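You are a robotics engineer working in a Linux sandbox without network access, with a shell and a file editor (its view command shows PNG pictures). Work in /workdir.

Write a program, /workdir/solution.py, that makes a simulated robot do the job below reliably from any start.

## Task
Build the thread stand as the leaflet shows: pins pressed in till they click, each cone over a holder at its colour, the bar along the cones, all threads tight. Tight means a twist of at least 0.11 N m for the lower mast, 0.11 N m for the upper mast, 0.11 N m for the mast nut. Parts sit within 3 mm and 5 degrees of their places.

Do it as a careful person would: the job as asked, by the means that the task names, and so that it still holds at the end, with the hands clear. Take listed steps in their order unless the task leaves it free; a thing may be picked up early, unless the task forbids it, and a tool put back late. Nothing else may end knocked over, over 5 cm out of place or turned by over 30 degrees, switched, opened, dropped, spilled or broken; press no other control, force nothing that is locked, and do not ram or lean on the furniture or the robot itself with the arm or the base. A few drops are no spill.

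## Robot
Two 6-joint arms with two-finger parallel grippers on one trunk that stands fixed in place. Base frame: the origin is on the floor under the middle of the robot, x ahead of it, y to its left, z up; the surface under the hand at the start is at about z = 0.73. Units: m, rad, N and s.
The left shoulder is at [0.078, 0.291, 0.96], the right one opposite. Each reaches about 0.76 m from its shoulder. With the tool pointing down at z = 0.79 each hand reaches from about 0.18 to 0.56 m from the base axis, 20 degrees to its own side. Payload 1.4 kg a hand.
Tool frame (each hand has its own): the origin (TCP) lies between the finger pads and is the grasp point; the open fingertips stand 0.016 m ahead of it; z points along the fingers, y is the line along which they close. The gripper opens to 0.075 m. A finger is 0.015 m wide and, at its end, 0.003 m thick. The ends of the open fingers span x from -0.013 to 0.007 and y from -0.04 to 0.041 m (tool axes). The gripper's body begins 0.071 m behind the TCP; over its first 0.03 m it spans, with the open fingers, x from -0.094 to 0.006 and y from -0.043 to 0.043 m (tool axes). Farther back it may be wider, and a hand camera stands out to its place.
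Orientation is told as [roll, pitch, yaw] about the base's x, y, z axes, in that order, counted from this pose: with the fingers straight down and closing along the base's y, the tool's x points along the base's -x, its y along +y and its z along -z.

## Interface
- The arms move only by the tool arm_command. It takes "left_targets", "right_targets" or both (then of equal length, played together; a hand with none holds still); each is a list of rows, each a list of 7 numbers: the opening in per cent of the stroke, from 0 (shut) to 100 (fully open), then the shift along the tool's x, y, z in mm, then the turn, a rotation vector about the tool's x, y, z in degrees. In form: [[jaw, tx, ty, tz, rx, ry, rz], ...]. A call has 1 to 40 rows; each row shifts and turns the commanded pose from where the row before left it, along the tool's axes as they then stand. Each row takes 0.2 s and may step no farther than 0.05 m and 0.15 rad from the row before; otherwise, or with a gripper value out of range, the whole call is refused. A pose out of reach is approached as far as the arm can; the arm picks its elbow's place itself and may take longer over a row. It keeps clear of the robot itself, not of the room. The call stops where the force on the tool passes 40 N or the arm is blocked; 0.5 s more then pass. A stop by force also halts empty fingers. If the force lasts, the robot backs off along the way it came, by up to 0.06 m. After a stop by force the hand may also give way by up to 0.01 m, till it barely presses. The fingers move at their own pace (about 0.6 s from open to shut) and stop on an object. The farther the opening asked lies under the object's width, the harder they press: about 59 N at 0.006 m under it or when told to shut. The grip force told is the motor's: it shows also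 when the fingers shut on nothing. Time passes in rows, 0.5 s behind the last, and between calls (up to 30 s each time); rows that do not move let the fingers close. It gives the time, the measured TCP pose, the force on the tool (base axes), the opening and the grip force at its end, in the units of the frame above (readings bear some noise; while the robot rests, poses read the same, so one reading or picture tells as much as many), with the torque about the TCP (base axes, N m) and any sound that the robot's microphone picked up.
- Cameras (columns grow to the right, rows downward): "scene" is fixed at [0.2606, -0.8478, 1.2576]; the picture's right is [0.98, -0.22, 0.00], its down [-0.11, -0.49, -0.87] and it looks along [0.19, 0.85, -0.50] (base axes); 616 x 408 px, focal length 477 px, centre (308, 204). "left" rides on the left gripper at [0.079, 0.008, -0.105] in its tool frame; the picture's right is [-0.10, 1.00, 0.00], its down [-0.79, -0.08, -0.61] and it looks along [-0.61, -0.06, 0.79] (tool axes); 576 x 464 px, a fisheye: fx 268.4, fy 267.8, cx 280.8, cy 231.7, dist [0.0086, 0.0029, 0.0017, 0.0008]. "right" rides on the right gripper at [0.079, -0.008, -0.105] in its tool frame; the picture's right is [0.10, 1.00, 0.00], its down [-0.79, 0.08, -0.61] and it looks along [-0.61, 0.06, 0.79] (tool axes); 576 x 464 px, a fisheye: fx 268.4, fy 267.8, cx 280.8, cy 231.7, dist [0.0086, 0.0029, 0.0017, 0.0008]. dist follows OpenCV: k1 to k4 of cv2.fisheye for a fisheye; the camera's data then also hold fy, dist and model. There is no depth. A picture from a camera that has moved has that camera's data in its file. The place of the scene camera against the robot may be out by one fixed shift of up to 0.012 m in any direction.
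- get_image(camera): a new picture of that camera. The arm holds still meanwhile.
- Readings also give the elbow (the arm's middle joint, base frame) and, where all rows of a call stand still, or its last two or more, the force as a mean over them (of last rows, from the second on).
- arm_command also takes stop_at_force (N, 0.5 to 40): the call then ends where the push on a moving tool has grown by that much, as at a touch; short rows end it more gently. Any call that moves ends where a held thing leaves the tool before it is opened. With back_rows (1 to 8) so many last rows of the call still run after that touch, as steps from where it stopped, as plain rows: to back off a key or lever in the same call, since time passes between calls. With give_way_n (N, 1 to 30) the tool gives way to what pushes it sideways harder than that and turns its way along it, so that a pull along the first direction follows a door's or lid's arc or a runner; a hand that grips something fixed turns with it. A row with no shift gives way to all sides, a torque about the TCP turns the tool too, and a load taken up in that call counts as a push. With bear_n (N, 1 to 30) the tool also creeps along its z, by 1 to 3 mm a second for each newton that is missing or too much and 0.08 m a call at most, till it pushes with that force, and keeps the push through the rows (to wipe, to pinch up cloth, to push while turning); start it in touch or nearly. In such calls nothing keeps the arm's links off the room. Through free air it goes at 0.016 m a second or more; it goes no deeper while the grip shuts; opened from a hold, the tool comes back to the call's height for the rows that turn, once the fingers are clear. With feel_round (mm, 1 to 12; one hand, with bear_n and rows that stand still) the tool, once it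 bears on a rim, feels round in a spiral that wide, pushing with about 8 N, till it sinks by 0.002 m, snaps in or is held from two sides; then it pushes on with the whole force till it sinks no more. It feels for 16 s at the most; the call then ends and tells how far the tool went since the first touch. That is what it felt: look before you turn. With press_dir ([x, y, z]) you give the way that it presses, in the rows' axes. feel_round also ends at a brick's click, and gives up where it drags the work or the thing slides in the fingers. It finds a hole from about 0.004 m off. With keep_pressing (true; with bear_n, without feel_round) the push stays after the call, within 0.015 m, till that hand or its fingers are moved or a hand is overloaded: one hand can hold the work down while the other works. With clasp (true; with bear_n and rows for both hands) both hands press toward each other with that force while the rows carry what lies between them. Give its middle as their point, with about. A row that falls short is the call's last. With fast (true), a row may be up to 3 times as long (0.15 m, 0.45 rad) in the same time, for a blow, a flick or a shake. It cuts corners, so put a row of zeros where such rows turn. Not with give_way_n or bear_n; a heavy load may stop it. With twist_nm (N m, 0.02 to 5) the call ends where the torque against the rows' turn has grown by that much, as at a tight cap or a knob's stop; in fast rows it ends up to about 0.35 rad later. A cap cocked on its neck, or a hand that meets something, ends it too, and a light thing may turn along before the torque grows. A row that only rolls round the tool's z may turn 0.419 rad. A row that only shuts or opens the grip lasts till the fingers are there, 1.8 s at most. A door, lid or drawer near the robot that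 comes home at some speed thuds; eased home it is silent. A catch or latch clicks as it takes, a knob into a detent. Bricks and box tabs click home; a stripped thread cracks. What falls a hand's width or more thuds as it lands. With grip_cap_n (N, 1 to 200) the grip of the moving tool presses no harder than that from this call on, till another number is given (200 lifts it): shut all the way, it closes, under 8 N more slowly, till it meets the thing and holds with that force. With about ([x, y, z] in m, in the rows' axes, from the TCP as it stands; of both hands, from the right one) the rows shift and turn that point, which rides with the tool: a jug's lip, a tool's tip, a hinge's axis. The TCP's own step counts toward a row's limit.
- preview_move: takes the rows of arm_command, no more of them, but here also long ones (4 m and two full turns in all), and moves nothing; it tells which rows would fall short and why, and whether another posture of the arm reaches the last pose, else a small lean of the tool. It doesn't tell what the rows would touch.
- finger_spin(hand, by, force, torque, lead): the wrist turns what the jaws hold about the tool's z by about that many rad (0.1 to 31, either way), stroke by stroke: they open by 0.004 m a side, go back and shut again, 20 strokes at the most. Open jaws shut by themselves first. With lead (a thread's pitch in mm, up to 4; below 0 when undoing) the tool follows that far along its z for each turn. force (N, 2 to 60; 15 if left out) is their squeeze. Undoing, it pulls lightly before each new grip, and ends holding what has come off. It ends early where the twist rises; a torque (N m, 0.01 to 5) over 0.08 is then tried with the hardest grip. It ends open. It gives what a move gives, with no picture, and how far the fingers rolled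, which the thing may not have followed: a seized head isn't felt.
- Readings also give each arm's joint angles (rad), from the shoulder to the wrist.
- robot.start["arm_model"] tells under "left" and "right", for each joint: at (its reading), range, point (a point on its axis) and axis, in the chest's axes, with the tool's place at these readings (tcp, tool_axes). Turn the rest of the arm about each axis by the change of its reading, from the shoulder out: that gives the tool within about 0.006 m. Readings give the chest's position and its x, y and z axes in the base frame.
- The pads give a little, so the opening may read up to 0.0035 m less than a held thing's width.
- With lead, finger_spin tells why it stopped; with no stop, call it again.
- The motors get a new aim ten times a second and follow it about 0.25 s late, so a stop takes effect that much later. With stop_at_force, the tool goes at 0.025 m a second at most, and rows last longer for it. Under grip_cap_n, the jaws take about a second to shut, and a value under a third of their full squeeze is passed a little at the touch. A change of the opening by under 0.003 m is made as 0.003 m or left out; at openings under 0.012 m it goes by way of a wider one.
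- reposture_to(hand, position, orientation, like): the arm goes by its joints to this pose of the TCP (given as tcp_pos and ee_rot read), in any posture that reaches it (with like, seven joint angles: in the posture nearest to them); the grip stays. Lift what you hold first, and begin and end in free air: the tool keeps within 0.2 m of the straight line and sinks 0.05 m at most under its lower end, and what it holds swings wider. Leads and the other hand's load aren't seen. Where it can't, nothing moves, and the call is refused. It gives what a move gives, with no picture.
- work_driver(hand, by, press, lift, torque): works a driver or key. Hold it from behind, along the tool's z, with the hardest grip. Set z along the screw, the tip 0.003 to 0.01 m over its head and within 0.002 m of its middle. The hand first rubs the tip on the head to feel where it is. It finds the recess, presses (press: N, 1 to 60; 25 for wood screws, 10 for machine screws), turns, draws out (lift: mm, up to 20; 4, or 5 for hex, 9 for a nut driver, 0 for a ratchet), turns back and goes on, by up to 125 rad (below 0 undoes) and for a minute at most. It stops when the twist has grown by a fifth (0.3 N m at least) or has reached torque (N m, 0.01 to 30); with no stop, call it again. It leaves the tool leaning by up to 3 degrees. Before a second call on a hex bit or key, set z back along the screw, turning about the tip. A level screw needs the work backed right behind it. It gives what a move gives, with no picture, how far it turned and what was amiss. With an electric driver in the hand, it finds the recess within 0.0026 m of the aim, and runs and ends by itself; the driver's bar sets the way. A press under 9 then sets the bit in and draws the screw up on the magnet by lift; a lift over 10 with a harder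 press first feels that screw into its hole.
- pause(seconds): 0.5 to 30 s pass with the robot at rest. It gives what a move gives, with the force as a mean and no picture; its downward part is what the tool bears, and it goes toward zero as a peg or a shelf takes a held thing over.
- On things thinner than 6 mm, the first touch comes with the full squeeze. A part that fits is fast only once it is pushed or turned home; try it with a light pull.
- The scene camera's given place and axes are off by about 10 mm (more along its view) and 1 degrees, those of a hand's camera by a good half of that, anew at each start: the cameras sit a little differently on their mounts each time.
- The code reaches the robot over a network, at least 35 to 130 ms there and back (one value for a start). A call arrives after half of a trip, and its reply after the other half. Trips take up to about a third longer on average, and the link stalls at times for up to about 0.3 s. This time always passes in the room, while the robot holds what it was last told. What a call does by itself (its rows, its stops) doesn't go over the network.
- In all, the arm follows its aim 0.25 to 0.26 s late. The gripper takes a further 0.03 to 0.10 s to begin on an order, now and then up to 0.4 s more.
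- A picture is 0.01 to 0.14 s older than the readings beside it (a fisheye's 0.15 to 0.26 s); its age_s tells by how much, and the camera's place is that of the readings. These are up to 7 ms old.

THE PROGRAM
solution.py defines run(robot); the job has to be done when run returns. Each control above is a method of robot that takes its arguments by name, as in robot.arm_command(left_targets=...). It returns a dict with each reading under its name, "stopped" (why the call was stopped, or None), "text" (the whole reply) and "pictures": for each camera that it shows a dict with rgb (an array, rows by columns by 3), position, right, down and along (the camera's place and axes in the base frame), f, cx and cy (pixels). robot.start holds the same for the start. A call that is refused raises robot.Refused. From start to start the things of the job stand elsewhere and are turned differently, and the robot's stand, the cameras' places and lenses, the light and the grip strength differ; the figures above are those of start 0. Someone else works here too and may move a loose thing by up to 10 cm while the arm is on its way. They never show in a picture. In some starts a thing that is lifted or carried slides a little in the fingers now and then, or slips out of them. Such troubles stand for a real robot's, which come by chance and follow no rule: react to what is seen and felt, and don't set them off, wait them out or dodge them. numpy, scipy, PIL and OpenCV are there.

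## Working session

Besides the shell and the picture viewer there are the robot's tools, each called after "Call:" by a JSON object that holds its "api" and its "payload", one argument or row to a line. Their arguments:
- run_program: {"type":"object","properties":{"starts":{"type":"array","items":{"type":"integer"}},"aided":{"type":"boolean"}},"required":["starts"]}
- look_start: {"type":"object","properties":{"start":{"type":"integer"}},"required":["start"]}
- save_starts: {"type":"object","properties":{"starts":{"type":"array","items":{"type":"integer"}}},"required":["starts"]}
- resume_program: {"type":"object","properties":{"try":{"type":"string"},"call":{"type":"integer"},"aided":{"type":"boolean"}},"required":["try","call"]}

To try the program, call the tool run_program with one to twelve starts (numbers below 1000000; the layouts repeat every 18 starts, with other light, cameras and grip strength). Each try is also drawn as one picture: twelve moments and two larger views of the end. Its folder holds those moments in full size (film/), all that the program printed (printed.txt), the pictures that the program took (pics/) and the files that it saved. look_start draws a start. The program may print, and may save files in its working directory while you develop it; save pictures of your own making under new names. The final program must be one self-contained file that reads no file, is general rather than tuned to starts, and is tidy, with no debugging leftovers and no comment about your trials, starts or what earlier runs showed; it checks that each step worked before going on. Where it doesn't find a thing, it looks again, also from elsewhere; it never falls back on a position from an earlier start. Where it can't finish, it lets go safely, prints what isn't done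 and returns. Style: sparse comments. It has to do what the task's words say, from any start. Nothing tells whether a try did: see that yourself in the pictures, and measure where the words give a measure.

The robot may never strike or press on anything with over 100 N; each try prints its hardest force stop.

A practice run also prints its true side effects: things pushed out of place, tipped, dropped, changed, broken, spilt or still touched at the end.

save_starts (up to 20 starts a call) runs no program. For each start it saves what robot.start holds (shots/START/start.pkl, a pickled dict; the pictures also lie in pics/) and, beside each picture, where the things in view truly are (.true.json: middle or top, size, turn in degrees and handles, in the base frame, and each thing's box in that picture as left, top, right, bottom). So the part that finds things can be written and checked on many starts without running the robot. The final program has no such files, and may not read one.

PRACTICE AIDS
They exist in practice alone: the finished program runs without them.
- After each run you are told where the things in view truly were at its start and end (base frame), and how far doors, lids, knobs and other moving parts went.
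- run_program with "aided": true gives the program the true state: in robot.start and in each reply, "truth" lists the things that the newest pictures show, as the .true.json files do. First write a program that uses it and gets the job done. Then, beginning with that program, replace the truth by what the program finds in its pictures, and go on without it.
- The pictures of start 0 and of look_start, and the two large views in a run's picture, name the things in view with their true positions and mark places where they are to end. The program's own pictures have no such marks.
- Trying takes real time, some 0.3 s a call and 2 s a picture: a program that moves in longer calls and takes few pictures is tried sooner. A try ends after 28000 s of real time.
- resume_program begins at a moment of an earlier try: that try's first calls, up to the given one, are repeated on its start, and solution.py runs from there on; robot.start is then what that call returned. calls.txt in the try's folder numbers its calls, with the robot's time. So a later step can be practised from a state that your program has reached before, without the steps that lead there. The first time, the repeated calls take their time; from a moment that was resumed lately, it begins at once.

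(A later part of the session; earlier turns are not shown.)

```bash
cd /workdir; cat src/80_build.py
```

```text
# ---------------------------------------------------------------- the job

class Mating:
    """A held part at its mate. Heights count from origin, which lies on the mate's axis under the base."""

    def __init__(self, arm, origin, heading):
        self.arm, self.origin, self.heading, self.spot = arm, origin, heading, np.zeros(3)

    @property
    def foot(self):
        return self.arm.grip[:3, 3]

    @property
    def place(self):
        return tf(self.arm.T, self.foot) - self.origin

    def at(self, z):
        return hand_pose(self.arm.grip, self.origin + self.spot + z * UP, self.heading)

    def press(self, z, force):
        self.arm.bear(self.at(z), self.foot, -force * UP)


class Builder(Hauler):
    turned = 0.0

    def frame_in(self, view):
        """The base's pose as the hand that took this view sees it, if enough of it shows."""
        fit = self.refit(self.base, view, 0.002, 0.01)
        return fit.T if fit.score > 0.3 else self.base.T

    def mating(self, arm, frame, seat, heading):
        if arm.held.shape is BAR:
            heading += wrap(yaw_of(frame) - heading, math.pi)
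        return Mating(arm, tf(frame, (seat.x, AXIS_Y, seat.entry)) - seat.entry * UP, heading)

    def sight_seat(self, arm, seat, heading, doubtful):
        """Looks at the held part and at the stand."""
        view = self.look(arm)
        self.regard_held(arm, view, doubtful)
        self.cover(view)
        return self.mating(arm, self.sight(self.base, view), seat, heading)

    def offer(self, arm, seat):
        """Brings the held part onto its mate, trying the likeliest spots in turn till it sinks."""
        thing, over = arm.held, hover(arm.held.shape, seat)
        goal, force = seated(self.base.T, seat), 6.5 if arm.held.shape is PIN else 4.3
        heading = self.placing(arm, thing, arm.grip, goal, over)[1]
        if heading is None:
            self.set_aside(thing, self.handy(), seat=seat)
            raise Trouble(f"the {thing.name} has to be taken anew")
        axes = rotv([0, 0, heading])[:, :2]
        peek = axes[:, 1] * 0.035 * (thing.shape is BAR) * (1 if arm is self.right else -1)
        self.visit(arm, hand_pose(arm.grip, goal[:3, 3] + over * UP + peek, heading))

        grid = np.mgrid[-0.007:0.0071:0.0005, -0.005:0.0051:0.0005].reshape(2, -1).T
        chance = np.exp(-0.5 * ((grid / (0.002, 0.0012)) ** 2).sum(1))
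        catch = 1 / (1 + (norm(grid[:, None] - grid, axis=-1) / seat.play) ** 6)
        aim, drift, sunk = np.zeros(2), np.array([-0.0005, 0]), seat.entry - 0.003
        mating, tried = None, 0
        for attempt in range(14):
            if mating is None:
                mating = self.sight_seat(arm, seat, heading, attempt + self.attempt > 0)
                mating.spot = axes @ (aim - drift)
                arm.slide(mating.at(seat.entry + 0.009), learn=attempt == 0)
            mating.spot = axes @ (aim - drift)
            arm.slide(mating.at(seat.entry + 0.0035))
            arm.settle(mating.at(seat.entry + 0.0025), min(0.4 * seat.play, 0.002), mating.foot, tries=4)
            arm.slide(mating.at(seat.entry - max(seat.play, 0.002)), 0.002, learn=False)
            for push in (0.6 * force, force):
                if sunk < mating.place[2] < seat.entry + 0.005:
                    mating.press(sunk, push)
            there, mating.spot = mating.place @ axes, mating.place * LEVEL
            dev_note(self, "peck", attempt, aim * 1000, there * 1000, (mating.place[2] - seat.entry) * 1000, arm.force[2])  #dev
            if mating.place[2] < sunk and norm(there) < seat.play + 0.008:
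                return mating
            if mating.place[2] < seat.entry + 0.003 and norm(there - aim) < 0.006:
                chance *= 1 - 0.85 * catch[norm(grid - there, axis=1).argmin()]
                drift += 0.3 * (there - aim)
                aim, tried = grid[(catch @ chance).argmax()], tried + 1
                if tried % 4:
                    arm.slide(mating.at(seat.entry + 0.005), learn=False)
                    continue
            arm.slide(mating.at(max(mating.place[2], seat.entry) + 0.014), learn=False)
            mating = None
        raise Trouble(f"the {thing.name} doesn't find its place")

    def bring(self, name, seat):
        """Gets a part of this name into a hand and onto its mate."""
        goal, rise = seated(self.base.T, seat), hover(KINDS[name].shape, seat)
        for arm in self.arms:
            if arm.held and arm.held.name == name:
                return self.offer(self.take_up(arm.held) if arm.held.fallen else arm, seat)
        self.empty_hands()
        parts = self.loose(name)
        if not parts:
            raise Trouble(f"the {name} isn't in sight")
        begun, fallen = [t for t in parts if self.on_mate(t)], [t for t in parts if t.fallen]
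        if fallen and not begun:
            self.turned = 0.0
            return self.offer(self.take_up(fallen[0]), seat)
        plan = self.plan(begun or parts, goal, rise)
        dev_note(self, "plan", plan.merit, plan.arm and (plan.arm.name, plan.thing.name, tilt_of(plan.grip), yaw_of(plan.T)))  #dev
        if plan.merit < 0.3 and not begun and parts[0].shape not in FAST:
            part = max(parts, key=lambda t: self.plan([t]).merit)
            self.set_aside(part, (part.p + self.handy()) / 2, seat=seat)
            plan = self.plan([part], goal, rise)
        if plan.arm is None and parts[0].shape in FAST and not begun:
            parts[0].fallen = True
            return self.bring(name, seat)
        if plan.arm is None:
            raise Trouble(f"the {name} can't be taken to its place")
        if not begun:
            self.turned = 0.0
            self.pick(plan)
            return self.offer(plan.arm, seat)
        view = self.grasp(plan)
        if plan.thing.shape not in (CONE, BAR):
            return Mating(plan.arm, plan.thing.p * LEVEL + TABLE * UP, yaw_of(plan.T))
        plan.arm.slide(raised(plan.arm.T, 0.005), 0.004, learn=False)
        return self.mating(plan.arm, self.frame_in(view), seat, yaw_of(plan.T))

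    def press_in(self, mating):
        for force in (9, 12, 14, 16, 18, 21, 24):
            mating.press(mating.place[2] - 0.002, force)
            dev_note(self, "press", force, mating.place * 1000, mating.arm.force)  #dev
            if "snap" in mating.arm.text or "click" in mating.arm.text:
                return
        raise Trouble("a pin doesn't click in")

    def screw_on(self, mating, seat):
        """Turns the held part clockwise, stroke by stroke, till it is tight. Ends with the fingers open round it."""
        arm, thing = mating.arm, mating.arm.held
        thread, gape = THREADED[thing.shape], HOLDS[thing.shape].across + 0.018
        mating.press(seat.z + thread, 4)
        dev_note(self, "on thread", (mating.place[2] - seat.z) * 1000)  #dev
        p, grip, before = mating.origin + mating.place, arm.grip @ shift(0, 0, -0.002 * (thing.shape is NUT)), self.turned
        first, last = self.swing(self.room_at(arm, thing, p, alone=False, width=gape), grip, p)
        middle, stops = (first + last) / 2, 0

        def heading():
            return middle + wrap(yaw_of(arm.T @ grip) - middle)

        def arc(end, sink):
            begin = heading()
            return arm.postures([hand_pose(grip, p - sink * UP, h)
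                                 for h in np.linspace(begin, end, int(abs(end - begin) / 0.12) + 2)[1:]])

        while stops < 2:
            if self.turned - before > thread / PITCH + 2.5:
                raise Trouble(f"the {thing.name} doesn't get tight")
            begin, sink = heading(), min(self.turned * PITCH, 0.004) - min(before * PITCH, 0.004)
            ran = arm.follow(arc(last, sink + 0.002 * (thing.shape is NUT and self.turned == before)), 0.03,
                             push=(grip[:3, 3], -1.0 * UP), twist_nm=TWIST)
            stroke = begin - heading()
            self.turned += max(stroke, 0) / (2 * math.pi)
            stops = 0 if ran or "torque grew" not in arm.text else stops + 1 if stroke < 0.35 else 1
            if not ran or self.turned - before < 0.6: dev_note(self, "stroke %.2f %.2f" % (stroke, self.turned), ran, arm.moment, arm.force, (tf(arm.T @ grip, (0, 0, 0)) - p) * 1000)  #dev
            arm.set_jaw(gape)
            back = [first, max(middle + 0.25, min(heading(), first)), middle][stops]
            arm.follow(arc(back, sink), 0.04)
            if stops < 2:
                arm.settle(hand_pose(grip, p - sink * UP, back), 0.003 if thing.shape is NUT else 0.004, tries=4, upright=1)
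                arm.set_jaw(0)
        if self.turned < thread / PITCH - 1.2:
            raise Trouble(f"the {thing.name} jams on its thread")

    def let_down(self, mating, seat):
        """Lowers a part to its seat; a cone has play there, and is let go just over it with its axis on the pin's."""
        arm, cone = mating.arm, mating.arm.held.shape is CONE
        if cone:
            mating.spot = np.zeros(3)
        arm.slide(mating.at(seat.z + 0.004), 0.006, learn=cone)
        if cone:
            arm.settle(mating.at(seat.z + 0.002), 0.0006, mating.foot)
        for force, slack in ((2, 0.0035 if cone else -1), (4, 0.0035 if cone else 0.002)):
            if mating.place[2] > seat.z + slack:
                mating.press(seat.z - 0.001, force)
        dev_note(self, "down", (mating.place - seat.z * UP) * 1000, arm.force)  #dev

    def examine(self, thing, view, seat):
        """How well a part shows at its seat, and how far it is off: along the table and turned."""
        T = self.frame_in(view) @ seat
        cov = level_spread(T, 0.002, 0.0003, 0.003, 0.05)
        fit = Fit([view], [thing], T, cov + camera_doubt(view, T, 0.0003, 0.001))
        off = untwist(inv(T) @ fit.T)
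        dev_fit(self, "left %s" % (off * MM), thing, view, fit)  #dev
        return fit.score, off

    def mount(self, name, seat):
        """One step of the leaflet."""
        shape, place = KINDS[name].shape, seated(np.eye(4), seat)
        if any(t.name == name and t.seat is not None and np.allclose(t.seat, place) for t in self.things):
            return
        self.pending = name, seat
        for tries_left in (2, 1, 0):
            mating = self.bring(name, seat)
            arm, thing = mating.arm, mating.arm.held
            if shape in FAST and inv(arm.grip)[2, 3] > HOLDS[shape].height + 0.012:
                mating.press(seat.z + 0.004, 4)
                self.release(arm)
                thing.T = flat(*mating.origin[:2], 0, thing.p[2])
                mating = self.bring(name, seat)
                arm = mating.arm
            if shape is PIN:
                self.press_in(mating)
            elif shape in THREADED:
                self.screw_on(mating, seat)
            else:
                self.let_down(mating, seat)
            self.release(arm)
            thing.T = self.base.T @ place
            self.base.shape.filled |= {k for k, x in enumerate(STATIONS) if x == seat.x}
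            score, off = self.examine(thing, self.look(arm), place)
            if score < 0.25 or shape is HOLDER and norm(off[:2]) > 0.004:
                raise Trouble(f"the {name} isn't seen in its place")
            if not tries_left or not (shape is CONE and norm(off[:2]) > 0.0018 or shape is BAR and abs(off[5]) > 2 * DEG):
                break
            thing.T = thing.T @ flat(off[0], off[1], off[5], 0)
        thing.seat, self.pending = place, None
        self.move_base(self.base.T)

    def bar_turn(self, bar):
        """By how much the fitted bar is turned off the line of the cones, seen by both hands from above."""
        views = []
        for arm in self.arms:
            self.rest(self.other(arm))
            arm.jaw, wish = STROKE, arm.bearing(bar.p)
            q = self.vantage(arm, bar, lambda way: math.cos(way - wish), 0.17)
            if q is not None:
                self.go(arm, q)
                views.append(self.look(arm))
        found = []
        for view in views:
            T = self.frame_in(view) @ bar.seat
            cov = level_spread(T, 0.002, 0.0005, 0.003, 0.05) + camera_doubt(view, T, 0.0005, 0.002)
            fit = max((Fit([view], [bar], T @ flat(0, 0, turn * DEG, 0), cov) for turn in range(-90, 90, 6)), key=lambda f: f.merit)
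            dev_fit(self, "bar", bar, view, fit)  #dev
            found += [(fit.score, wrap(yaw_of(inv(T) @ fit.T), math.pi))] * int(fit.score > 0.3)
        dev_note(self, "bar turn", [(round(s, 2), round(t / DEG, 1)) for s, t in found])  #dev
        if not found:
            raise Trouble("the bar isn't seen on the mast")
        return np.average([turn for _, turn in found], weights=[score ** 2 for score, _ in found])

    def turn_back(self, bar, turn):
        """Turns the fitted bar about the mast towards its place, as far as a hand gets with it."""
        bar.T = self.base.T @ bar.seat @ flat(0, 0, turn, 0)
        spring = math.copysign(3 * DEG, turn)
        for rest in np.arange(4) * turn / 4 - spring:
            plan = self.plan([bar], self.base.T @ bar.seat @ flat(0, 0, rest, 0), 0.012)
            if plan.arm:
                break
        else:
            raise Trouble("the bar can't be turned back")
        arm, start = plan.arm, yaw_of(plan.T)
        end = start + wrap(yaw_of(self.frame_in(self.grasp(plan))) + rest - start, math.pi)
        poses = [hand_pose(arm.grip, bar.p, heading) for heading in np.linspace(start, end, 9)[1:]]
        arm.follow(arm.postures(poses), 0.008, learn=False)
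        arm.settle(poses[-1], 0.001, arm.grip[:3, 3])
        dev_note(self, "turned back", rest / DEG, wrap(yaw_of(arm.T @ arm.grip) - end) / DEG, arm.moment, arm.force)  #dev
        self.release(arm)

    def true_up(self):
        """Checks that the nut has left the bar along the cones; if not, turns the bar back and tightens the nut again."""
        last = "mast nut", SEATS[NUT][0]
        for allowed in (2.5, 2.5, 3, 3.5, 4):
            self.mount(*last)
            bar, nut = ([t for t in self.things if t.shape is shape][0] for shape in (BAR, NUT))
            turn = self.bar_turn(bar)
            if abs(turn) < allowed * DEG:
                return
            self.pending, nut.seat = last, None
            self.turn_back(bar, turn)
        raise Trouble("the bar doesn't stay along the cones")

    def steps(self):
        """The leaflet's steps in their order; in each row the places farthest from the parts come first."""
        leftward = sorted(range(4), key=lambda k: tf(self.base.T, (STATIONS[k], 0, 0))[1])
        return [*(("spool pin", SEATS[PIN][k]) for k in leftward),
                ("lower mast", SEATS[LOWER][0]), ("upper mast", SEATS[UPPER][0]),
                *(("cone holder", SEATS[HOLDER][k]) for k in leftward),
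                *((f"{self.base.shape.order[k]} thread cone", SEATS[CONE][k]) for k in leftward[::-1]),
                ("thread guide bar", SEATS[BAR][0]), ("mast nut", SEATS[NUT][0])]

    def stand_back(self):
        """Gets the hands out of whatever they were doing; a part that isn't on its mate stays in its hand."""
        for arm in self.arms:
            if arm.held:
                arm.held.T = arm.T @ arm.grip
            if arm.held and (arm.jaw or arm.held.seat is not None or self.on_mate(arm.held)):
                self.release(arm)
            elif self.room(arm).clearance(arm.q)[0] < 0.02:
                if not arm.held and arm.jaw < 0.02:
                    arm.set_jaw(min(arm.width + 0.02, STROKE))
                self.back_off(arm, 0.05)

    def persist(self, action, *arguments):
        """Does a step; after any trouble it stands back, looks at everything anew and tries again."""
        for self.attempt in range(6):
            try:
                if self.attempt:
                    self.stand_back()
                    if self.ground is not None:
                        self.take_stock()
                        self.tidy()
                return action(*arguments)
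            except Trouble as trouble:
                print(f"Trouble: {trouble}.")
                if isinstance(trouble, Slip) and trouble.part.seat is None:
                    self.dropped.add(trouble.part.name)
                    self.things = [t for t in self.things if t is not trouble.part]
                dev_trouble(self)  #dev
        raise Trouble("trying again didn't help")

    def get_bearings(self):
        self.find_base()
        self.calibrate(6, 3)
        self.take_stock()

    def finish(self):
        self.stand_back()
        self.empty_hands()
        for arm in self.arms:
            self.rest(arm)

    def build(self):
        """Gives the parts that could not be fitted."""
        todo = None
        try:
            self.persist(self.get_bearings)
            dev_mark(self, "bearings")  #dev
            with contextlib.suppress(Trouble):
                self.persist(self.draw_in)
            dev_mark(self, "drawn")  #dev
            self.persist(self.calibrate, 5, 1.5)
            self.persist(self.take_stock)
            with contextlib.suppress(Trouble):
                self.persist(self.look_ahead)
            todo = self.steps()
            while todo:
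                dev_mark(self, "s%d" % (16 - len(todo)), todo[0][0])  #dev
                self.persist(self.mount, *todo[0])
                todo.pop(0)
            todo = [("thread guide bar", SEATS[BAR][0])]
            dev_mark(self, "s16")  #dev
            self.persist(self.true_up)
            todo = []
        except Trouble as trouble:
            print(f"Giving up: {trouble}.")
        try:
            self.finish()
        except Trouble as trouble:
            print(f"The hands are not at rest: {trouble}.")
        return ["all parts"] if todo is None else [name for name, _ in todo]


def run(robot):
    robot = Proxy(robot)  #dev
    left = Builder(robot).build()
    print("Not fitted: " + ", ".join(left) + "." if left else "The thread stand is built.")
```

```bash
cd /workdir; cat src/60_job.py
```

```text
# ---------------------------------------------------------------- moving and looking

# Where a hand goes for an overview: x, y to its own side, z, heading to its own side, tilt.
SURVEY = ((0.27, 0.12, 1.01, -0.1, 0.05), (0.4, 0.12, 1.05, -0.1, 0.55), (0.39, 0.33, 1.05, 0.05, 0.5),
          (0.28, 0.33, 1.02, 0.25, 0.05))
# Where it rests: x, z, tilt.
RESTS = ((0.33, 1.03, 0.4), (0.35, 1.15, 0.7), (0.35, 1.3, 1.1))
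UNSEEN = Thing("unseen parts", Block(0.7, 1.3, 0, 0.15), flat(0.52, 0))


class Worker:
    def __init__(self, robot):
        self.robot = robot
        self.arms = self.left, self.right = Arm(robot, "left"), Arm(robot, "right")
        self.base = Thing("cone stand base", Base(), flat(0.6, 0, math.pi / 2))
        self.things, self.sightings, self.ground, self.pending, self.unsure = [], [], None, None, True
        self.attempt, self.site, self.emptied, self.dropped, self.earlier = 0, None, set(), set(), []
        X, r = self.left.balls(self.left.q)
        self.bounds = Bounds(max(0.47, (X[0, :, 1] + r).max() + 0.01), -0.6, 0.55)

    def other(self, arm):
        return self.right if arm is self.left else self.left

    def room(self, arm, but=(), alone=False, **hand):
        things = [t for t in self.things if t not in but] + [UNSEEN] * self.unsure
        return Room(arm, None if alone else self.other(arm), things, self.bounds, **hand)

    def go(self, arm, q):
        if arm.adrift:
            arm.realign()
        route = None if q is None else self.room(arm).route(q)
        if route is None:
            raise Trouble(f"the {arm.name} hand has no free way")
        if not arm.follow(route, 0.025 if arm.held else 0.04):
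            raise Trouble(f"the {arm.name} arm was stopped on its way")

    def rest(self, arm, spare=None):
        """Parks an arm; higher up if the other one needs room for the posture spare."""
        side = np.sign(arm.kin.foot[1])
        for x, z, tilt in RESTS:
            q = arm.solve(tool_pose((x, 0.35 * side, z + 0.02 * bool(arm.held)), 0.15 * side, tilt))
            if spare is None or apart(arm.balls(q), self.other(arm).balls(spare)).min() > 0.09:
                break
        if np.abs(q - arm.q).max() > 0.1:
            self.go(arm, q)

    def visit(self, arm, T):
        """Takes a hand to the pose T, with the other one out of its way."""
        q = arm.solve(T)
        self.rest(self.other(arm), q)
        self.go(arm, q)

    def look(self, arm):
        view = View(self.robot.get_image(camera=arm.name)["pictures"][arm.name])
        view.arm, view.q, view.way = arm, arm.q, arm.way
        view.hands = [(a, a.q, a.way, a.width, a.held, a.grip) for a in self.arms]
        for a in self.arms:
            if a.held:
                a.held.T = a.T @ a.grip
        self.cover(view)
        return view

    def cover(self, view):
        """Poses a view by the newest calibration, and notes what hides what in it."""
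        view.T, view.covers = view.arm.cal.tool(view.q, view.way) @ view.arm.cal.mount, []
        places = {thing: thing.T for thing in self.things}
        for arm, q, way, width, held, grip in view.hands:
            view.cover("hand", arm.cal.tool(q, way), finger_slices(width))
            if held:
                places[held] = arm.cal.tool(q, way) @ grip
        for thing, T in places.items():
            view.cover(thing, T, thing.shape.slices)

    def survey(self, offset=0.0):
        """Pictures of the whole work area from high up."""
        views = []
        for arm in self.arms:
            if arm.held:
                continue
            self.rest(self.other(arm))
            side, arm.jaw = np.sign(arm.kin.foot[1]), STROKE
            for x, y, z, heading, tilt in SURVEY:
                for lift in (0, 0.06):
                    p = (x + offset / 2 - lift, (y - offset) * side, z + lift)
                    q = arm.solve(tool_pose(p, (heading + 3 * offset) * side, tilt + lift))
                    if q is not None and self.room(arm).clearance(q)[0] > 0.03:
                        self.go(arm, q)
                        views.append(self.look(arm))
                        break
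        return views

    def vantage(self, arm, thing, liking, nearest=0.2):
        """A posture with a free, slanting view of a thing; liking rates the bearing of the line of sight."""
        rng, room, other = np.random.default_rng(2), self.room(arm), self.other(arm)
        X = tf(thing.T, np.outer([0.05, 0.3, 0.55], thing.shape.height * UP))
        solids = Solids([t for t in self.things if t is not thing and (t.seat is None or norm((t.p - thing.p)[:2]) > 0.01)])
        hand, radii = other.balls(other.q, load=False)
        options = []
        for _ in range(400):
            way, slope = arm.bearing(thing.p) + rng.uniform(-1.2, 1.2), rng.uniform(0.55, 1.1)
            distance, above, aside = rng.uniform(nearest, nearest + 0.12), rng.uniform(0.3, 0.6), rng.uniform(-0.5, 0.5)
            merit = liking(way) + 0.6 * slope - 2.5 * distance - 0.2 * abs(aside) - 0.2 * abs(way - arm.bearing(thing.p))
            eye = X[1] - distance * rotv([0, 0, way]) @ (math.sin(slope), 0, -math.cos(slope))
            T = tool_pose((0, 0, 0), way + aside, slope - 0.66 + above)
            options.append((merit, eye, shift(*(eye - tf(T, arm.cal.mount[:3, 3]))) @ T))
        for _, eye, T in sorted(options, key=lambda option: -option[0]):
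            q = arm.solve(T, 0.1)
            rays = np.linspace(X, np.tile(eye, (3, 1)), 25)[3:].reshape(-1, 3)
            if q is not None and room.clearance(q)[0] > 0.03 and solids.distance(rays).min() > 0.003 \
                    and (norm(rays[:, None] - hand[0], axis=-1) - radii).min() > 0 and room.route(q):
                return q
        return None

    def refit(self, thing, view, slack=0.003, turn=0.02, doubt=1.0):
        """Fits a resting thing near where it is held to be; the base is fitted with what is fast in it."""
        things = [thing] + [t for t in self.things if thing is self.base and t.seat is not None and t.shape in FAST]
        cov = thing.doubt(slack, 0.0002, 0.001, turn)
        return Fit([view], things, thing.T, cov + camera_doubt(view, thing.T, 0.001 * doubt, 0.004 * doubt))

    def move_base(self, T):
        self.base.T = flat(*T[:2, 3], yaw_of(T))
        for thing in self.things:
            if thing.seat is not None:
                thing.T = self.base.T @ thing.seat

    def spot_base(self, view):
        """The base's fits, either way round, in a view whose pose is only roughly known."""
        for _, T in itertools.islice(standing([view], bare_table([view]), self.base.shape, "plate"), 1):
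            for yaw in (0, math.pi):
                guess = flat(*T[:2, 3], yaw_of(T) % math.pi + yaw)
                for scale in (1, 0.7, 0.4):
                    ray = np.r_[unit(tf(inv(guess), view.T[:3, 3])), 0, 0, 0]
                    cov = spread(0.012, 0.004, 0.002, 0.04, 0.035, 0.03) + np.outer(ray, ray) * 0.03 ** 2
                    fit = Fit([view], [self.base], guess, cov * scale ** 2)
                    guess = fit.T
                yield fit
        view.forget()

    def find_base(self):
        """Finds the base in an overview and takes a first measure of the arms' errors from it."""
        for offset in (0, 0.07, -0.05):
            self.things = []
            found = [(view, fits) for view in self.survey(offset) for fits in [list(self.spot_base(view))] if fits]
            way = int(np.argmax([sum(fits[k].score ** 4 * fits[k].count for _, fits in found) for k in (0, 1)]))
            dev_note(self, "base", " ".join("%s%.2f/%.2f" % (v.arm.name[0], f[way].score, f[1 - way].score) for v, f in found))  #dev
            found = [(view, fits[way]) for view, fits in found if fits[way].score > 0.6 and fits[way].count > 150]
            if {view.arm for view, _ in found} == set(self.arms):
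                break
        else:
            raise Trouble("the base isn't in sight")
        for view, fit in found:
            self.base.T = fit.T
        self.base.shape.order = label_order([(view, fit.T) for view, fit in found])
        self.things, self.sightings = [self.base], [Sighting(view, fit, 0) for view, fit in found]
        self.move_base(calibrate(self.arms, self.sightings)[0])
        far = tf(self.base.T, corners(-0.195, 0.195, -0.055, 0.055, 0))[:, 0].max() + 0.04
        self.bounds = self.bounds._replace(far=max(far, self.bounds.far))

    def calibration_looks(self, arm, count):
        """Postures with the base in view that tell most about the arm's errors."""
        rng, room, found = np.random.default_rng(len(self.sightings)), self.room(arm), []
        for _ in range(500):
            aim = tf(self.base.T, (rng.uniform(-0.1, 0.1), rng.uniform(-0.04, 0.04), PLATE))
            T = tool_pose(aim, arm.bearing(aim) + rng.uniform(-1.4, 1.4), rng.uniform(0, 0.8))
            T = T @ twist([0, 0, 0, rng.uniform(-0.25, 0.25), 0, 0])
            ray = T[:3, :3] @ (-0.4, 0, 0.92)
            T[:3, 3] = aim - ray * (rng.uniform(0.87, 1.0) - aim[2]) / max(-ray[2], 0.45)
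            q = arm.solve(T, 0.1) if ray[2] < -0.45 else None
            if q is not None and room.clearance(q)[0] > 0.04:
                camera, J = arm.cal.camera(q, 0)
                found.append((q, np.diag([1000] * 3 + [300] * 3) @ adjoint(inv(camera)) @ J))
        H, chosen = np.diag(Calibration.SIGMA ** -2), []
        for _ in range(min(count, len(found))):
            cov = np.linalg.inv(H)
            q, J = found.pop(int(np.argmax([np.linalg.det(np.eye(6) + J @ cov @ J.T) for _, J in found])))
            H += J.T @ J
            chosen.append(q)
        while chosen:
            yield chosen.pop(int(np.argmin(np.abs(np.array(chosen) - arm.q) @ REACH)))

    def calibrate(self, count, doubt):
        """Looks at the base from many sides to learn the arms' errors."""
        group, fresh = len(self.sightings), []
        for arm in self.arms:
            self.rest(self.other(arm))
            arm.jaw, views = STROKE, []
            for q in self.calibration_looks(arm, count):
                self.go(arm, q)
                views.append(self.look(arm))
                fit = self.refit(self.base, views[-1], 0.004, doubt=doubt)
                views[-1].forget()
                if fit.score > 0.5 and fit.count > 100:
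                    fresh.append(Sighting(views[-1], fit, group))
            if sum(s.view.arm is arm for s in fresh) < 0.6 * count:
                raise Trouble("the base isn't where it was")
            if arm.cal.tips is None:
                arm.cal.tips = fingertips(views)
        place = calibrate(self.arms, self.sightings + fresh)[group]
        dev_note(self, "misfits", np.array([s.misfit for s in self.sightings + fresh]))  #dev
        if np.percentile([s.misfit for s in fresh], 75) > 8:
            raise Trouble("the base has moved meanwhile")
        self.sightings += fresh
        self.move_base(place)
        self.base.shape.order = label_order([(s.view, s.view.T @ s.seen) for s in self.sightings])

    def count(self, name):
        return sum(t.name == name for t in self.things)

    def admit(self, views, kind, T, slack, slot=None):
        """Adds a thing to those known if its edges show near the pose T; fainter ones do where it is expected."""
        if self.count(kind.name) >= kind.count:
            return
        thing = Thing(kind.name, kind.shape, T)
        thing.slot, expected = slot, kind.paint == "wood" or slot and slot not in self.emptied
        score, found, _ = confirm(views, thing, slack)
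        thing.T = rested(found, T)
        core = tf(thing.T, thing.shape.core)
        if kind.paint == "steel":
            painted = evidence(views, core, "dark", None)[0].mean() < 0.4
        else:
            painted = evidence(views, core, kind.paint)[0].mean() > 0.2
        free = all(Solids([t]).distance(core).min() > 0 for t in self.things
                    if t.shape in HOLDS and (t.seat is None or t.shape is thing.shape))
        if slot: dev_note(self, "slot", kind.name, slot, slot in self.emptied, score)  #dev
        if score > (0.3 if expected else 0.48) and painted and free:
            self.things.append(thing)
            dev_found(self, thing, score)  #dev
            for view in views:
                self.cover(view)

    def list_things(self, views):
        """Finds the racks and the parts that are neither in the stand nor in a hand."""
        racks = [t for t in self.things if t.shape in (PIN_RACK, MAST_RACK)]
        self.things = [t for t in self.things if t is self.base or t.seat is not None or t in (self.left.held, self.right.held)]
        for view in views:
            self.cover(view)
        bare = bare_table(views)
        self.locate_base(views, bare)
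        if self.pending and not (self.left.held or self.right.held):
            name, seat = self.pending
            for rise in (0, 0.003, 0.006, 0.009) if KINDS[name].shape in (PIN, *THREADED) else (0,):
                self.admit(views, KINDS[name], self.base.T @ shift(seat.x, AXIS_Y, seat.z + rise), 0.0015)
        for kind in KINDS.values():
            if kind.shape in SLOTS:
                rack, places, foot = SLOTS[kind.shape]
                for T, x in itertools.product([t.T for t in self.things if t.name == rack], places):
                    self.admit(views, kind, T @ shift(x, 0, foot), 0.003, (rack, x))
            elif self.count(kind.name) < kind.count and (kind.count > 1 or kind.name not in self.dropped):
                allowed = Solids(self.things).distance(cells_at(0.005)) > 0.005
                for _, T in itertools.islice(standing(views, bare, kind.shape, kind.paint, allowed), kind.count + 4):
                    self.admit(views, kind, T, 0.007)
            self.things += [t for t in racks if t.name == kind.name and not self.count(t.name)]

    def locate_base(self, views, bare):
        score, T, _ = confirm(views, self.base, 0.004)
        if score < 0.45:
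            fast = [t for t in self.things if t.seat is not None]
            for view in views:
                view.covers = [c for c in view.covers if c[1] is not self.base and c[1] not in fast]
            for _, T in itertools.islice(standing(views, bare, self.base.shape, "plate"), 1):
                self.move_base(flat(*T[:2, 3], yaw_of(self.base.T) + wrap(yaw_of(T) - yaw_of(self.base.T), math.pi)))
            for view in views:
                self.cover(view)
            score, T, _ = confirm(views, self.base, 0.01)
        dev_note(self, "base found", score, untwist(inv(self.base.T) @ T) * MM)  #dev
        if score < 0.35:
            raise Trouble("the base isn't in sight")
        self.move_base(T)
        for view in views:
            self.cover(view)

    def missing(self):
        return [kind.name for kind in KINDS.values() if self.count(kind.name) < kind.count]

    def could_be(self, thing):
        """Whether nothing else is in a part's place."""
        return Solids(self.things).distance(tf(thing.T, thing.shape.inner)).min() > -0.002

    def guesses(self, views, kind):
        """What may be a missing part, however it came to rest, best first; what showed earlier on counts against it."""
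        seen = volume(views, kind.paint, self.base) - np.maximum(volume(self.earlier, kind.paint, self.base), 0)
        top, found = relief(self.things), []
        known = np.float32(np.maximum(bare_table(views), top > 0) * (CELLS[..., 0] < self.bounds.far + 0.03))
        for shape in [kind.shape] + [EDGEWISE] * (kind.shape is BAR):
            for vote, T in resting(seen, top, known, shape):
                thing = Thing(kind.name, shape, T)
                thing.under = [self.base] * int(lookup(top, tf(T, shape.inner)[:, :2]).max() > 0)
                score, thing.T, _ = confirm(views, thing, 0.007)
                if self.could_be(thing) and (shape in (BAR, EDGEWISE) or thing.middle[2] < TABLE + 0.05 + shape.size):
                    found.append((score + 0.5 * vote - max(confirm(self.earlier, thing, 0.001)[0] - 0.35, 0), thing))
        found.sort(key=lambda guess: -guess[0])
        for value, thing in found[:6]: dev_note(self, "guess", thing.name, value, thing.middle * 1000, lean_of(thing.T) / DEG)  #dev
        return [thing for value, thing in found if value > 0.35]

    def look_closely(self, thing):
        views, known = [], self.things
        self.things = known + [thing]
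        try:
            for aside in (-0.8, 0.8):
                for arm in sorted((a for a in self.arms if not a.held), key=lambda a: a.span(thing.p)):
                    self.rest(self.other(arm))
                    arm.jaw, wish = STROKE, arm.bearing(thing.p) + aside
                    q = self.vantage(arm, thing, lambda way: 0.5 * math.cos(way - wish), 0.15)
                    if q is not None:
                        self.go(arm, q)
                        views.append(self.look(arm))
                        break
        finally:
            self.things = known
        for view in views:
            self.cover(view)
        return views

    def search(self, views, kind, guesses):
        """Looks from near by whether a missing part is where it is guessed to be, and how it lies."""
        for _ in range(5):
            guesses = [t for t in guesses if t.name == kind.name and self.could_be(t)]
            if not guesses or self.count(kind.name) >= kind.count:
                return
            first = guesses[0]
            rivals = [t for t in guesses if norm(t.middle - first.middle) < 0.012 + 0.3 * first.shape.size]
            guesses, close = [t for t in guesses if t not in rivals], self.look_closely(first) or views
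            lying = kind.shape in THREADED and abs(first.T[2, 2]) < 0.7
            rivals = rivals[:5] + [first.reversed(way) for way in (-0.008, 0.008) if lying]
            fits = [(*confirm(close, thing, 0.005), thing) for thing in rivals]
            for score, T, merit, thing in fits: dev_note(self, "close", thing.name, score, merit, tf(T, thing.shape.middle) * 1000, T[:3, 2])  #dev
            score, T, _, thing = max(fits, key=lambda fit: fit[2])
            for view in close: dev_fit(self, "close", thing, view, Fit([view], [thing], T, camera_doubt(view, T, 0.001, 0.002), False))  #dev
            thing.T = T if thing.fallen else flat(*T[:2, 3], yaw_of(T), T[2, 3])
            if score > 0.47 and self.could_be(thing):
                self.things.append(thing)
                for view in views:
                    self.cover(view)

    def take_stock(self):
        """Looks where everything is, and again from elsewhere while something is missing."""
        views, former = [], [t for t in self.things if t.shape in HOLDS and t.seat is None]
        for offset in (0, 0.07, -0.05):
            views = views[-8:] + self.survey(offset)
            self.list_things(views)
            dev_note(self, "missing", self.missing())  #dev
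            if not self.missing():
                self.earlier = views[-8:]
            for kind in [KINDS[name] for name in sorted(self.missing(), key=lambda name: name not in self.dropped)]:
                self.search(views, kind, former)
                if offset and kind.shape in HOLDS and kind.name in self.missing():
                    self.search(views, kind, self.guesses(views, kind))
            former = [t for t in self.things if t.shape in HOLDS and t.seat is None]
            if not self.missing():
                break
        if self.ground is None:
            X = np.vstack([tf(t.T, t.shape.balls[:, :3]) for t in self.things])
            self.ground = cv2.convexHull(np.float32(X[:, :2]))
            self.bounds = Bounds(max(self.bounds.left, X[:, 1].max() + 0.07), min(X[:, 1].min() - 0.08, -0.6),
                                 max(self.bounds.far, X[:, 0].max() + 0.03))
        self.unsure = False

    def check_things(self, view):
        """Makes sure that the view shows no bare table where a thing should be."""
        for thing in self.things:
            paint = KINDS[thing.name].paint if thing.name in KINDS else None
            if paint not in (None, "steel") and thing.shape is not LOWER and thing.seat is None \
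                    and thing not in (self.left.held, self.right.held) and norm(thing.p - view.T[:3, 3]) < 0.45:
                seen, told = evidence([view], tf(thing.T, thing.shape.core), paint, but=[thing, *thing.under])
                if told.sum() >= 2 and seen.sum() / told.sum() < -0.25:
                    raise Trouble(f"the {thing.name} has been moved")
```

```bash
cd /workdir; cat src/72_fallen.py; sed -n 150,274p src/20_shapes.py
```

```text
# ---------------------------------------------------------------- parts that have fallen

# The giving hand's pose, how the part is turned about its axis for the taking hand, and that hand's grip.
Pass = namedtuple("Pass", "merit giving turn grip")
ASIDE = 0.05


def grasp_heights(shape):
    if shape in (CONE, *FAST):
        return np.linspace(0.012 + 0.01 * (shape is CONE), HOLDS[shape].height + 0.012 * (shape is not CONE), 4)
    return [shape.height / 2 if isinstance(shape, Lathe) else HOLDS[shape].height]


def ways_to_take(arm, thing):
    """Grasps on a fallen part with their costs. Shutting, the fingers turn a part that lies askew to them."""
    shape, (way, pitch) = thing.shape, attitude(thing)
    round_part = isinstance(shape, Lathe)
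    on_end = round_part and abs(thing.T[2, 2]) > 0.95
    leans = [(arm.bearing(thing.p) + turn * DEG, pitch) for turn in range(-90, 91, 15)] if on_end else \
        [(way, pitch), (way + math.pi, -pitch)]
    swerves = [(0, 0)] if on_end or not round_part else \
        itertools.product((0, -0.25, 0.25, -0.5, 0.5, -0.8, 0.8), (0, -0.15, 0.15, -0.3, 0.3, -0.5, 0.5))
    for (askew, roll), (heading, lean), height, (spare, cost) in itertools.product(
            swerves, leans, grasp_heights(shape), ((0.02, 0), (0.04, 0.15), (0.009, 0.4))):
        radius = shape.radius_at(height) if round_part else shape.y
        depth, gape = radius if round_part and not on_end else height, min(2 * radius + spare, 0.074)
        pivot, aside = tf(thing.T, height * UP), abs(wrap(heading + askew - arm.bearing(thing.middle)))
        if aside > 2.1 or arm.span(pivot) > 0.74 or 0.0035 + gape / 2 * abs(math.sin(roll)) > depth \
                or gape * math.cos(askew) < 2 * radius + 0.008 + 0.012 * abs(askew):
            continue
        R = rotv([0, 0, heading + askew]) @ rotv([0, lean, 0]) @ rotv([0, 0, roll])
        T, tips = pose(R, pivot - height * R[:, 2]), hand_balls(gape, np.eye(4))[:10]
        for tilt in np.arange(-0.6, 0.9, 0.12):
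            hand = T @ inv(nominal_grip(shape, tilt + lean, height))
            hand = raised(hand, max(pivot[2] - depth + 0.0025 - (tf(hand, tips[:, :3])[:, 2] - tips[:, 3]).min(), 0))
            if arm.kin.ik(hand) is not None:
                yield Plan(-cost - 0.15 * aside - abs(askew) - abs(roll) - 0.3 * abs(tilt - 0.2),
                           arm, thing, inv(hand) @ T, T, gape), (arm, round(tilt + lean, 2), height)


def hands_gap(giver, taker, widths, between):
    """How near two hands come while one goes for a part in the other, and the other then lets go and leaves."""
    gaps = []
    for own, out, back in ((widths[0], 0, 1), (widths[0] + 0.016, 1, 0)):
        X, Y = hand_balls(own, giver.cal.mount), hand_balls(widths[back], taker.cal.mount)
        P = np.array([tf(shift(0, 0, out * s) @ between @ shift(0, 0, -back * s), Y[:, :3]) for s in np.linspace(0, ASIDE, 5)])
        gaps.append(apart((P, Y[:, 3]), ([X[:, :3]], X[:, 3])).min())
    return min(gaps)


class Retriever(Handler):
    def footing(self, arm, thing, grip):
        """The merit of setting upright a part that is held so: a slender one on its mate, any other on the table."""
        if abs(tilt_of(grip)) > 1.7:
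            return -np.inf
        if thing.shape in FAST:
            seat = self.pending[1] if self.pending and self.pending[0] == thing.name else SEATS[thing.shape][0]
            return self.placing(arm, thing, grip, seated(self.base.T, seat), hover(thing.shape, seat))[0]
        best = -np.inf
        for spot in itertools.islice(self.free_spots(thing, arm.kin.foot * (1, 0.7, 0) + (0.33, 0, 0)), 0, 60, 2):
            best = max(best, self.placing(arm, thing, grip, spot, 0.03)[0])
            if best > 0.6:
                break
        return best

    def meeting(self, giver, thing, grip, wanted):
        """The best way to pass a part to the other hand, in one of the wanted grips (each given with a merit)."""
        taker, shape, rng = self.other(giver), thing.shape, np.random.default_rng(3)
        widths, side = (HOLDS[shape].across, HOLDS[shape].gape), np.sign(giver.kin.foot[1])
        options = [(merit + min(gap / 0.02, 1) - 1, turn, new) for merit, new in wanted
                   for turn in [flat(0, 0, k * 30 * DEG, 0) for k in range(12)]
                   for gap in [hands_gap(giver, taker, widths, grip @ turn @ inv(new))] if gap > 0.004]
        places = [tool_pose(rng.uniform((0.33, -0.1, 0.88), (0.46, 0.1, 1.02)), -side * rng.uniform(-0.3, 1.7), rng.uniform(0, 1.5))
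                  @ flat(0, 0, rng.normal(0, 0.7), 0) for _ in range(500 * bool(options))]
        places = sorted((T for T in places if giver.kin.ik(T, 0.25) is not None), key=lambda T: T[2, 3])
        rooms = [self.room(arm, [thing], alone=True, width=widths[1], load=False) for arm in (giver, taker)]
        for merit, turn, new in sorted(options, key=lambda option: -option[0])[:12]:
            for giving in places:
                taking = giving @ grip @ turn @ inv(new)
                if taker.kin.ik(taking, 0.25) is None:
                    continue
                Q = [[room.arm.solve(T @ shift(0, 0, -s), 0.12) for s in (0, ASIDE)] for room, T in zip(rooms, (giving, taking))]
                if any(q is None for pair in Q for q in pair) or min(room.clearance(q).min() for room, q in zip(rooms, Q)) < 0.03 \
                        or rooms[0].solids.distance(tf(giving @ grip, shape.balls[:, :3])).min() < 0.03:
                    continue
                own, others = giver.balls(Q[0][0], load=False), taker.balls(Q[1][0], load=False)
                if min(apart(own, others)[0, :12].min(), apart(others, own)[0, :12].min()) > 0.04:
                    return Pass(merit, giving, turn, new)
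        return Pass(-np.inf, None, None, None)

    def sequel(self, arm, thing, grip, memo):
        """The merit of setting upright a part that is held so, and the passes from hand to hand that it takes."""
        shape, other = thing.shape, self.other(arm)
        direct = -np.inf if shape in FAST else self.footing(arm, thing, grip)
        if direct > 0 or shape is EDGEWISE:
            return direct, []
        for hand in self.arms:
            if hand not in memo:
                grips = [nominal_grip(shape, tilt) for tilt in TILTS]
                memo[hand] = [(merit, g) for g in grips for merit in [self.footing(hand, thing, g) - 0.3 * tilt_of(g)] if merit > -9]
        once = self.meeting(arm, thing, grip, memo[other])
        if once.merit > -0.3:
            return once.merit - 0.3, [once]
        if (other, arm) not in memo:
            grips = [nominal_grip(shape, tilt, grasp_heights(shape)[0]) for tilt in (-2.3, 2.3)]
            memo[other, arm] = [(self.meeting(other, thing, g, memo[arm]), g) for g in grips]
        twice = [(first.merit - 0.9, [first, second]) for second, g in memo[other, arm] if second.merit > -9
                 for first in [self.meeting(arm, thing, grip, [(second.merit, g)])]]
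        return max((direct, []), (once.merit - 0.3, [once]), *twice, key=lambda option: option[0])

    def rescue(self, thing):
        """The best way to take a fallen part so that it can then be set upright."""
        best, memo, rooms = NO_PLAN, {}, {}
        guises = [thing] + [thing.reversed(0)] * (thing.shape is PIN)
        ways = [way for arm in self.arms if not arm.held for guise in guises for way in ways_to_take(arm, guise)]
        for plan, key in sorted(ways, key=lambda way: -way[0].merit):
            if plan.merit + 1 + memo.get(key, 0.6) < best.merit + 0.1:
                continue
            if (plan.arm, plan.gape) not in rooms:
                rooms[plan.arm, plan.gape] = self.room(plan.arm, alone=True, width=plan.gape)
            merit = plan.merit + self.reach(rooms[plan.arm, plan.gape], raised(plan.T @ inv(plan.grip), 0.003), clear_height(thing.shape))
            if merit + 0.6 > best.merit:
                if key not in memo:
                    memo[key] = min(self.sequel(plan.arm, thing, plan.grip, memo)[0], 0.6)
                if merit + memo[key] > best.merit:
                    best = plan._replace(merit=merit + memo[key], thing=thing)
        return best

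    def pass_over(self, giver, way):
        """Passes the held part to the other hand."""
        taker, thing = self.other(giver), giver.held
        self.visit(giver, way.giving)
        giver.grip, taker.jaw = giver.grip @ way.turn, HOLDS[thing.shape].gape
        ready = giver.T @ giver.grip @ inv(way.grip) @ shift(0, 0, -ASIDE)
        self.go(taker, taker.solve(ready))
        view = self.look(taker)
        A = adjoint(inv(giver.grip))
        fits = [Fit([view], [thing], thing.T, A @ spread(*[slack] * 3, *[turn] * 3) @ A.T) for slack, turn in ((0.002, 0.03), (0.005, 0.15))]
        fit = fits[int(fits[1].score > fits[0].score + 0.1)]
        dev_fit(self, "passed", thing, view, fit)  #dev
        if fit.score > 0.4:
            thing.T = fit.T @ flat(0, 0, -untwist(inv(thing.T) @ fit.T)[5], 0)
        try:
            self.close_on(taker, thing, way.grip, shift(0, 0, -0.006))
        except Trouble:
            taker.slide(ready)
            raise
        giver.held = None
        giver.set_jaw(min(giver.width + 0.018, STROKE))
        giver.slide(giver.T @ shift(0, 0, -ASIDE))
        self.rest(giver)
        return taker

    def take_up(self, thing):
        """Gets a fallen part into a hand that can set it upright."""
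        if thing not in (self.left.held, self.right.held):
            plan = self.rescue(thing)
            dev_note(self, "rescue", thing.name, plan.merit, plan.arm and (plan.arm.name, tilt_of(plan.grip), inv(plan.grip)[:3, 3] * 1000, plan.gape, plan.grip[:3, 1]))  #dev
            if plan.arm is None:
                raise Trouble(f"the fallen {thing.name} can't be taken")
            self.pick(plan)
        arm = self.left if self.left.held is thing else self.right
        merit, passes = self.sequel(arm, thing, arm.grip, {})
        dev_note(self, "passes", merit, [(tilt_of(way.grip), way.giving[:3, 3]) for way in passes if way.giving is not None])  #dev
        if merit == -np.inf:
            self.lay_down(arm)
            raise Trouble(f"the {thing.name} can't be set upright")
        for way in passes:
            arm = self.pass_over(arm, way)
        thing.fallen, thing.under = thing.shape not in FAST, []
        return arm

    def lay_down(self, arm):
        """Lets go of a part that can't be stood up, just over a free bit of the table."""
        thing = arm.held
        room = self.room(arm, alone=True)
        for spot, tilt in itertools.product(self.free_spots(thing, arm.T[:3, 3]), (0.2, 0.6, -0.2)):
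            T = tool_pose(spot[:3, 3], arm.bearing(spot[:3, 3]), tilt)
            T = raised(T, max(TABLE + 0.008 - tf(T @ arm.grip, thing.shape.balls[:, :3])[:, 2].min(), 0.02))
            if self.reach(room, T, 0.03) > 0:
                self.visit(arm, raised(T, 0.03))
                arm.slide(T)
                return self.release(arm)
        raise Trouble(f"there is no free spot for the {thing.name}")

    def empty_hands(self):
        for arm in self.arms:
            if arm.held and arm.held.fallen:
                self.lay_down(arm)
            elif arm.held:
                self.set_aside(arm.held, arm.T[:3, 3])

    def tidy(self):
        """Stands up what has fallen and takes down what has landed on other things; slender parts wait for their turn."""
        held = (self.left.held, self.right.held)
        loose = [t for t in self.things if t.shape in HOLDS and t.shape not in FAST and t.seat is None]
        for thing in sorted(loose, key=lambda t: t not in held):
            if thing.fallen:
                self.take_up(thing)
            if thing.fallen or thing.p[2] > TABLE + 0.008 and thing not in held and not self.on_mate(thing):
                self.set_aside(thing, (thing.p + self.handy()) / 2)
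            found += [line(a, b, 0.004, step) for a, b in zip(label, np.roll(label, -1, 0))]
        return np.vstack(found)


PIN = Lathe([(3.2, 0), (3.9, 0.8), (3.9, 79.2), (3.2, 80)], rims=[(3.6, 0.4), (3.6, 79.6)])
LOWER = Lathe([(8.6, 0), (8.6, 110), (4, 110.1), (4, 122)], rims=[(8.6, 0), (8.4, 110), (3.7, 122)])
UPPER = Lathe([(8.6, 0), (8.6, 90), (4, 90.1), (4, 116)], rims=[(8.6, 0), (8.4, 90), (3.7, 116)])
HOLDER = Lathe([(22, 0), (21.5, 8), (15.5, 37)], LIGHT, bores=(4.6, 4.6), rims=[(22, 0), (15.5, 37)])
CONE = Lathe([(26, 0), (26, 8), (28.8, 9), (20.5, 93), (12.7, 99), (12, 110)], bores=(0, 9.5),
             rims=[(26, 0), (28.8, 9), (20.5, 93), (12.7, 99), (12, 110)])
NUT = Lathe([(13.7, 0), (13.7, 22)], DARK, bores=(4, 0), rims=[(13.7, 0), (13.5, 22)])
BAR = Tinted(0.316, 0.018, 0.012, [(0, 0.0045)] + [(x, 0.0028) for x in STATIONS])
EDGEWISE = Tinted(0.316, 0.012, 0.018)
PIN_RACK = Tinted(0.18, 0.044, 0.028)
MAST_RACK = Tinted(0.11, 0.05, 0.014)

FAST = (PIN, LOWER, UPPER)
THREADED = {LOWER: 0.004, UPPER: 0.004, NUT: 0.008}
PITCH, TWIST = 0.00125, 0.28

# How a part is held: the grasp's height and its way back from the middle, the opening to come with, the width held.
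Hold = namedtuple("Hold", "height back gape across")
HOLDS = {PIN: Hold(0.056, 0, 0.026, 0.008), LOWER: Hold(0.082, 0, 0.04, 0.018), UPPER: Hold(0.064, 0, 0.04, 0.018),
         HOLDER: Hold(0.022, 0, 0.066, 0.041), CONE: Hold(0.074, 0, 0.074, 0.047), NUT: Hold(0.0185, 0, 0.05, 0.028),
         BAR: Hold(0.0195, 0.04, 0.042, 0.018), EDGEWISE: Hold(0.024, 0.02, 0.03, 0.012)}

# Where parts go, in the leaflet's order: the foot's place in the base's frame, the height at which the part
# meets its mate, and the play there.
Seat = namedtuple("Seat", "x z entry play")
SEATS = {PIN: [Seat(x, PLATE - 0.012, PLATE, 0.0016) for x in STATIONS],
         LOWER: [Seat(0, BOSS, BOSS + 0.012, 0.0022)],
         UPPER: [Seat(0, MAST_JOINT, MAST_JOINT + 0.012, 0.0022)],
         HOLDER: [Seat(x, PLATE, PLATE + 0.068, 0.0018) for x in STATIONS],
         CONE: [Seat(x, PLATE, PLATE + 0.068, 0.006) for x in STATIONS],
         BAR: [Seat(0, MAST_TOP, MAST_TOP + 0.026, 0.0014)],
         NUT: [Seat(0, MAST_TOP + 0.012, MAST_TOP + 0.026, 0.0022)]}

# What is on the table: name, shape, paint, number.
Kind = namedtuple("Kind", "name shape paint count")
KINDS = {kind.name: kind for kind in [
    *(Kind(f"{colour} thread cone", CONE, colour, 1) for colour in COLOURS),
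    Kind("thread guide bar", BAR, "yellow", 1), Kind("pin block", PIN_RACK, "wood", 1),
    Kind("peg board", MAST_RACK, "wood", 1), Kind("lower mast", LOWER, "dark", 1),
    Kind("upper mast", UPPER, "steel", 1), Kind("spool pin", PIN, "steel", 4),
    Kind("cone holder", HOLDER, "cream", 4), Kind("mast nut", NUT, "dark", 1)]}
MAST_SLOTS = ("peg board", (-0.03, 0.03), 0.016)
SLOTS = {PIN: ("pin block", (-0.066, -0.022, 0.022, 0.066), 0.006), LOWER: MAST_SLOTS, UPPER: MAST_SLOTS}


class Thing:
    """Something at the pose T; seat is its pose in the base's frame once it is part of the stand."""

    def __init__(self, name, shape, T, seat=None):
        self.name, self.shape, self.T, self.seat, self.slot = name, shape, T, seat, None
        self.fallen, self.under = lean_of(T) > 0.05 or shape is EDGEWISE, []

    @property
    def p(self):
        return self.T[:3, 3]

    @property
    def middle(self):
        return tf(self.T, self.shape.middle)

    def reversed(self, way):
        """The part end for end in its place, shifted by way along itself."""
        other = Thing(self.name, self.shape, self.T @ pose(DOWN, (self.shape.height + way) * UP))
        other.under = self.under
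        return other

    def doubt(self, slack, height, lean, turn):
        """The covariance of its pose if it may have shifted on the table; how a fallen part lies is less sure."""
        if not self.fallen:
            return level_spread(self.T, slack, height, lean, turn)
        A = adjoint(shift(*self.shape.middle))
        return A @ level_spread(self.T, slack, 2 * height, 10 * lean, min(slack / self.shape.size, 0.2)) @ A.T


def attitude(thing):
    """The heading towards which a part is tipped, and by how much."""
    if isinstance(thing.shape, Lathe):
        return math.atan2(thing.T[1, 2], thing.T[0, 2]), lean_of(thing.T)
    return yaw_of(thing.T), -math.asin(thing.T[2, 0])


class Solids:
    """Distances from points to a set of things."""

    def __init__(self, things):
        rows = [(inv(t.T), s) for t in things for s in t.shape.solids]
        self.frames = np.array([T[:3] for T, _ in rows])
        self.size = np.array([s for _, s in rows], float)

    def distance(self, X):
        P = (X @ self.frames[:, :, :3].reshape(-1, 3).T).reshape(X.shape[:-1] + (-1, 3)) + self.frames[:, :, 3]
        cx, cy, hx, hy, r, z0, z1 = self.size.T
        dx, dy = np.abs(P[..., 0] - cx) - hx, np.abs(P[..., 1] - cy) - hy
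        side = np.hypot(np.maximum(dx, 0), np.maximum(dy, 0)) + np.minimum(np.maximum(dx, dy), 0) - r
        cap = np.maximum(z0 - P[..., 2], P[..., 2] - z1)
        return (np.hypot(np.maximum(side, 0), np.maximum(cap, 0)) + np.minimum(np.maximum(side, cap), 0)).min(-1)


# The finger in slices from its tip back: z, front x, back x, thickness.
FINGER = np.array([(16, 7, 2, 2.5), (8, 7, -7, 4.5), (0, 7, -13, 6), (-10, 7, -20, 8), (-25, 7, -33, 14),
                   (-40, 7, -52, 21), (-52, 7, -94, 25), (-71, 7, -94, 25)]) / 1000


def finger_slices(width):
    cuts = [[corners(back, front, side * width / 2, side * (width / 2 + thick), z)
             for z, front, back, thick in FINGER] for side in (1, -1)]
    body = [np.vstack([corners(-0.094, 0.008, y, y + 0.03, z) for z in (-0.062, -0.13)])
            for y in (-0.06, -0.03, 0, 0.03)]
    return [np.vstack(pair) for side in cuts for pair in zip(side, side[1:])] + body


def hand_balls(width, camera):
    fingers = [(3, 13.5, 2.5), (3, 7, 3), (-4, 6, 3), (3, -2, 4), (-9, -3, 4), (1, -14, 5), (-16, -14, 5),
               (-1, -28, 8), (-26, -28, 8), (-5, -45, 12), (-27, -45, 12), (-50, -49, 12),
               (-6, -63, 13), (-32, -63, 13), (-57, -63, 13), (-82, -63, 13)]
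    balls = [(x, side * (width * 500 + r), z, r) for x, z, r in fingers for side in (1, -1)]
    balls += [(x, y, -87, 17) for x in (-9, -44, -79) for y in (-30, 0, 30)]
    balls += [(-44, 0, -125, 42), (-44, 0, -165, 45), (20, 0, -122, 12), (50, 0, -118, 12)]
    return np.vstack([np.array(balls) / 1000, np.r_[tf(camera, (0, 0, -0.01)), 0.022]])
```

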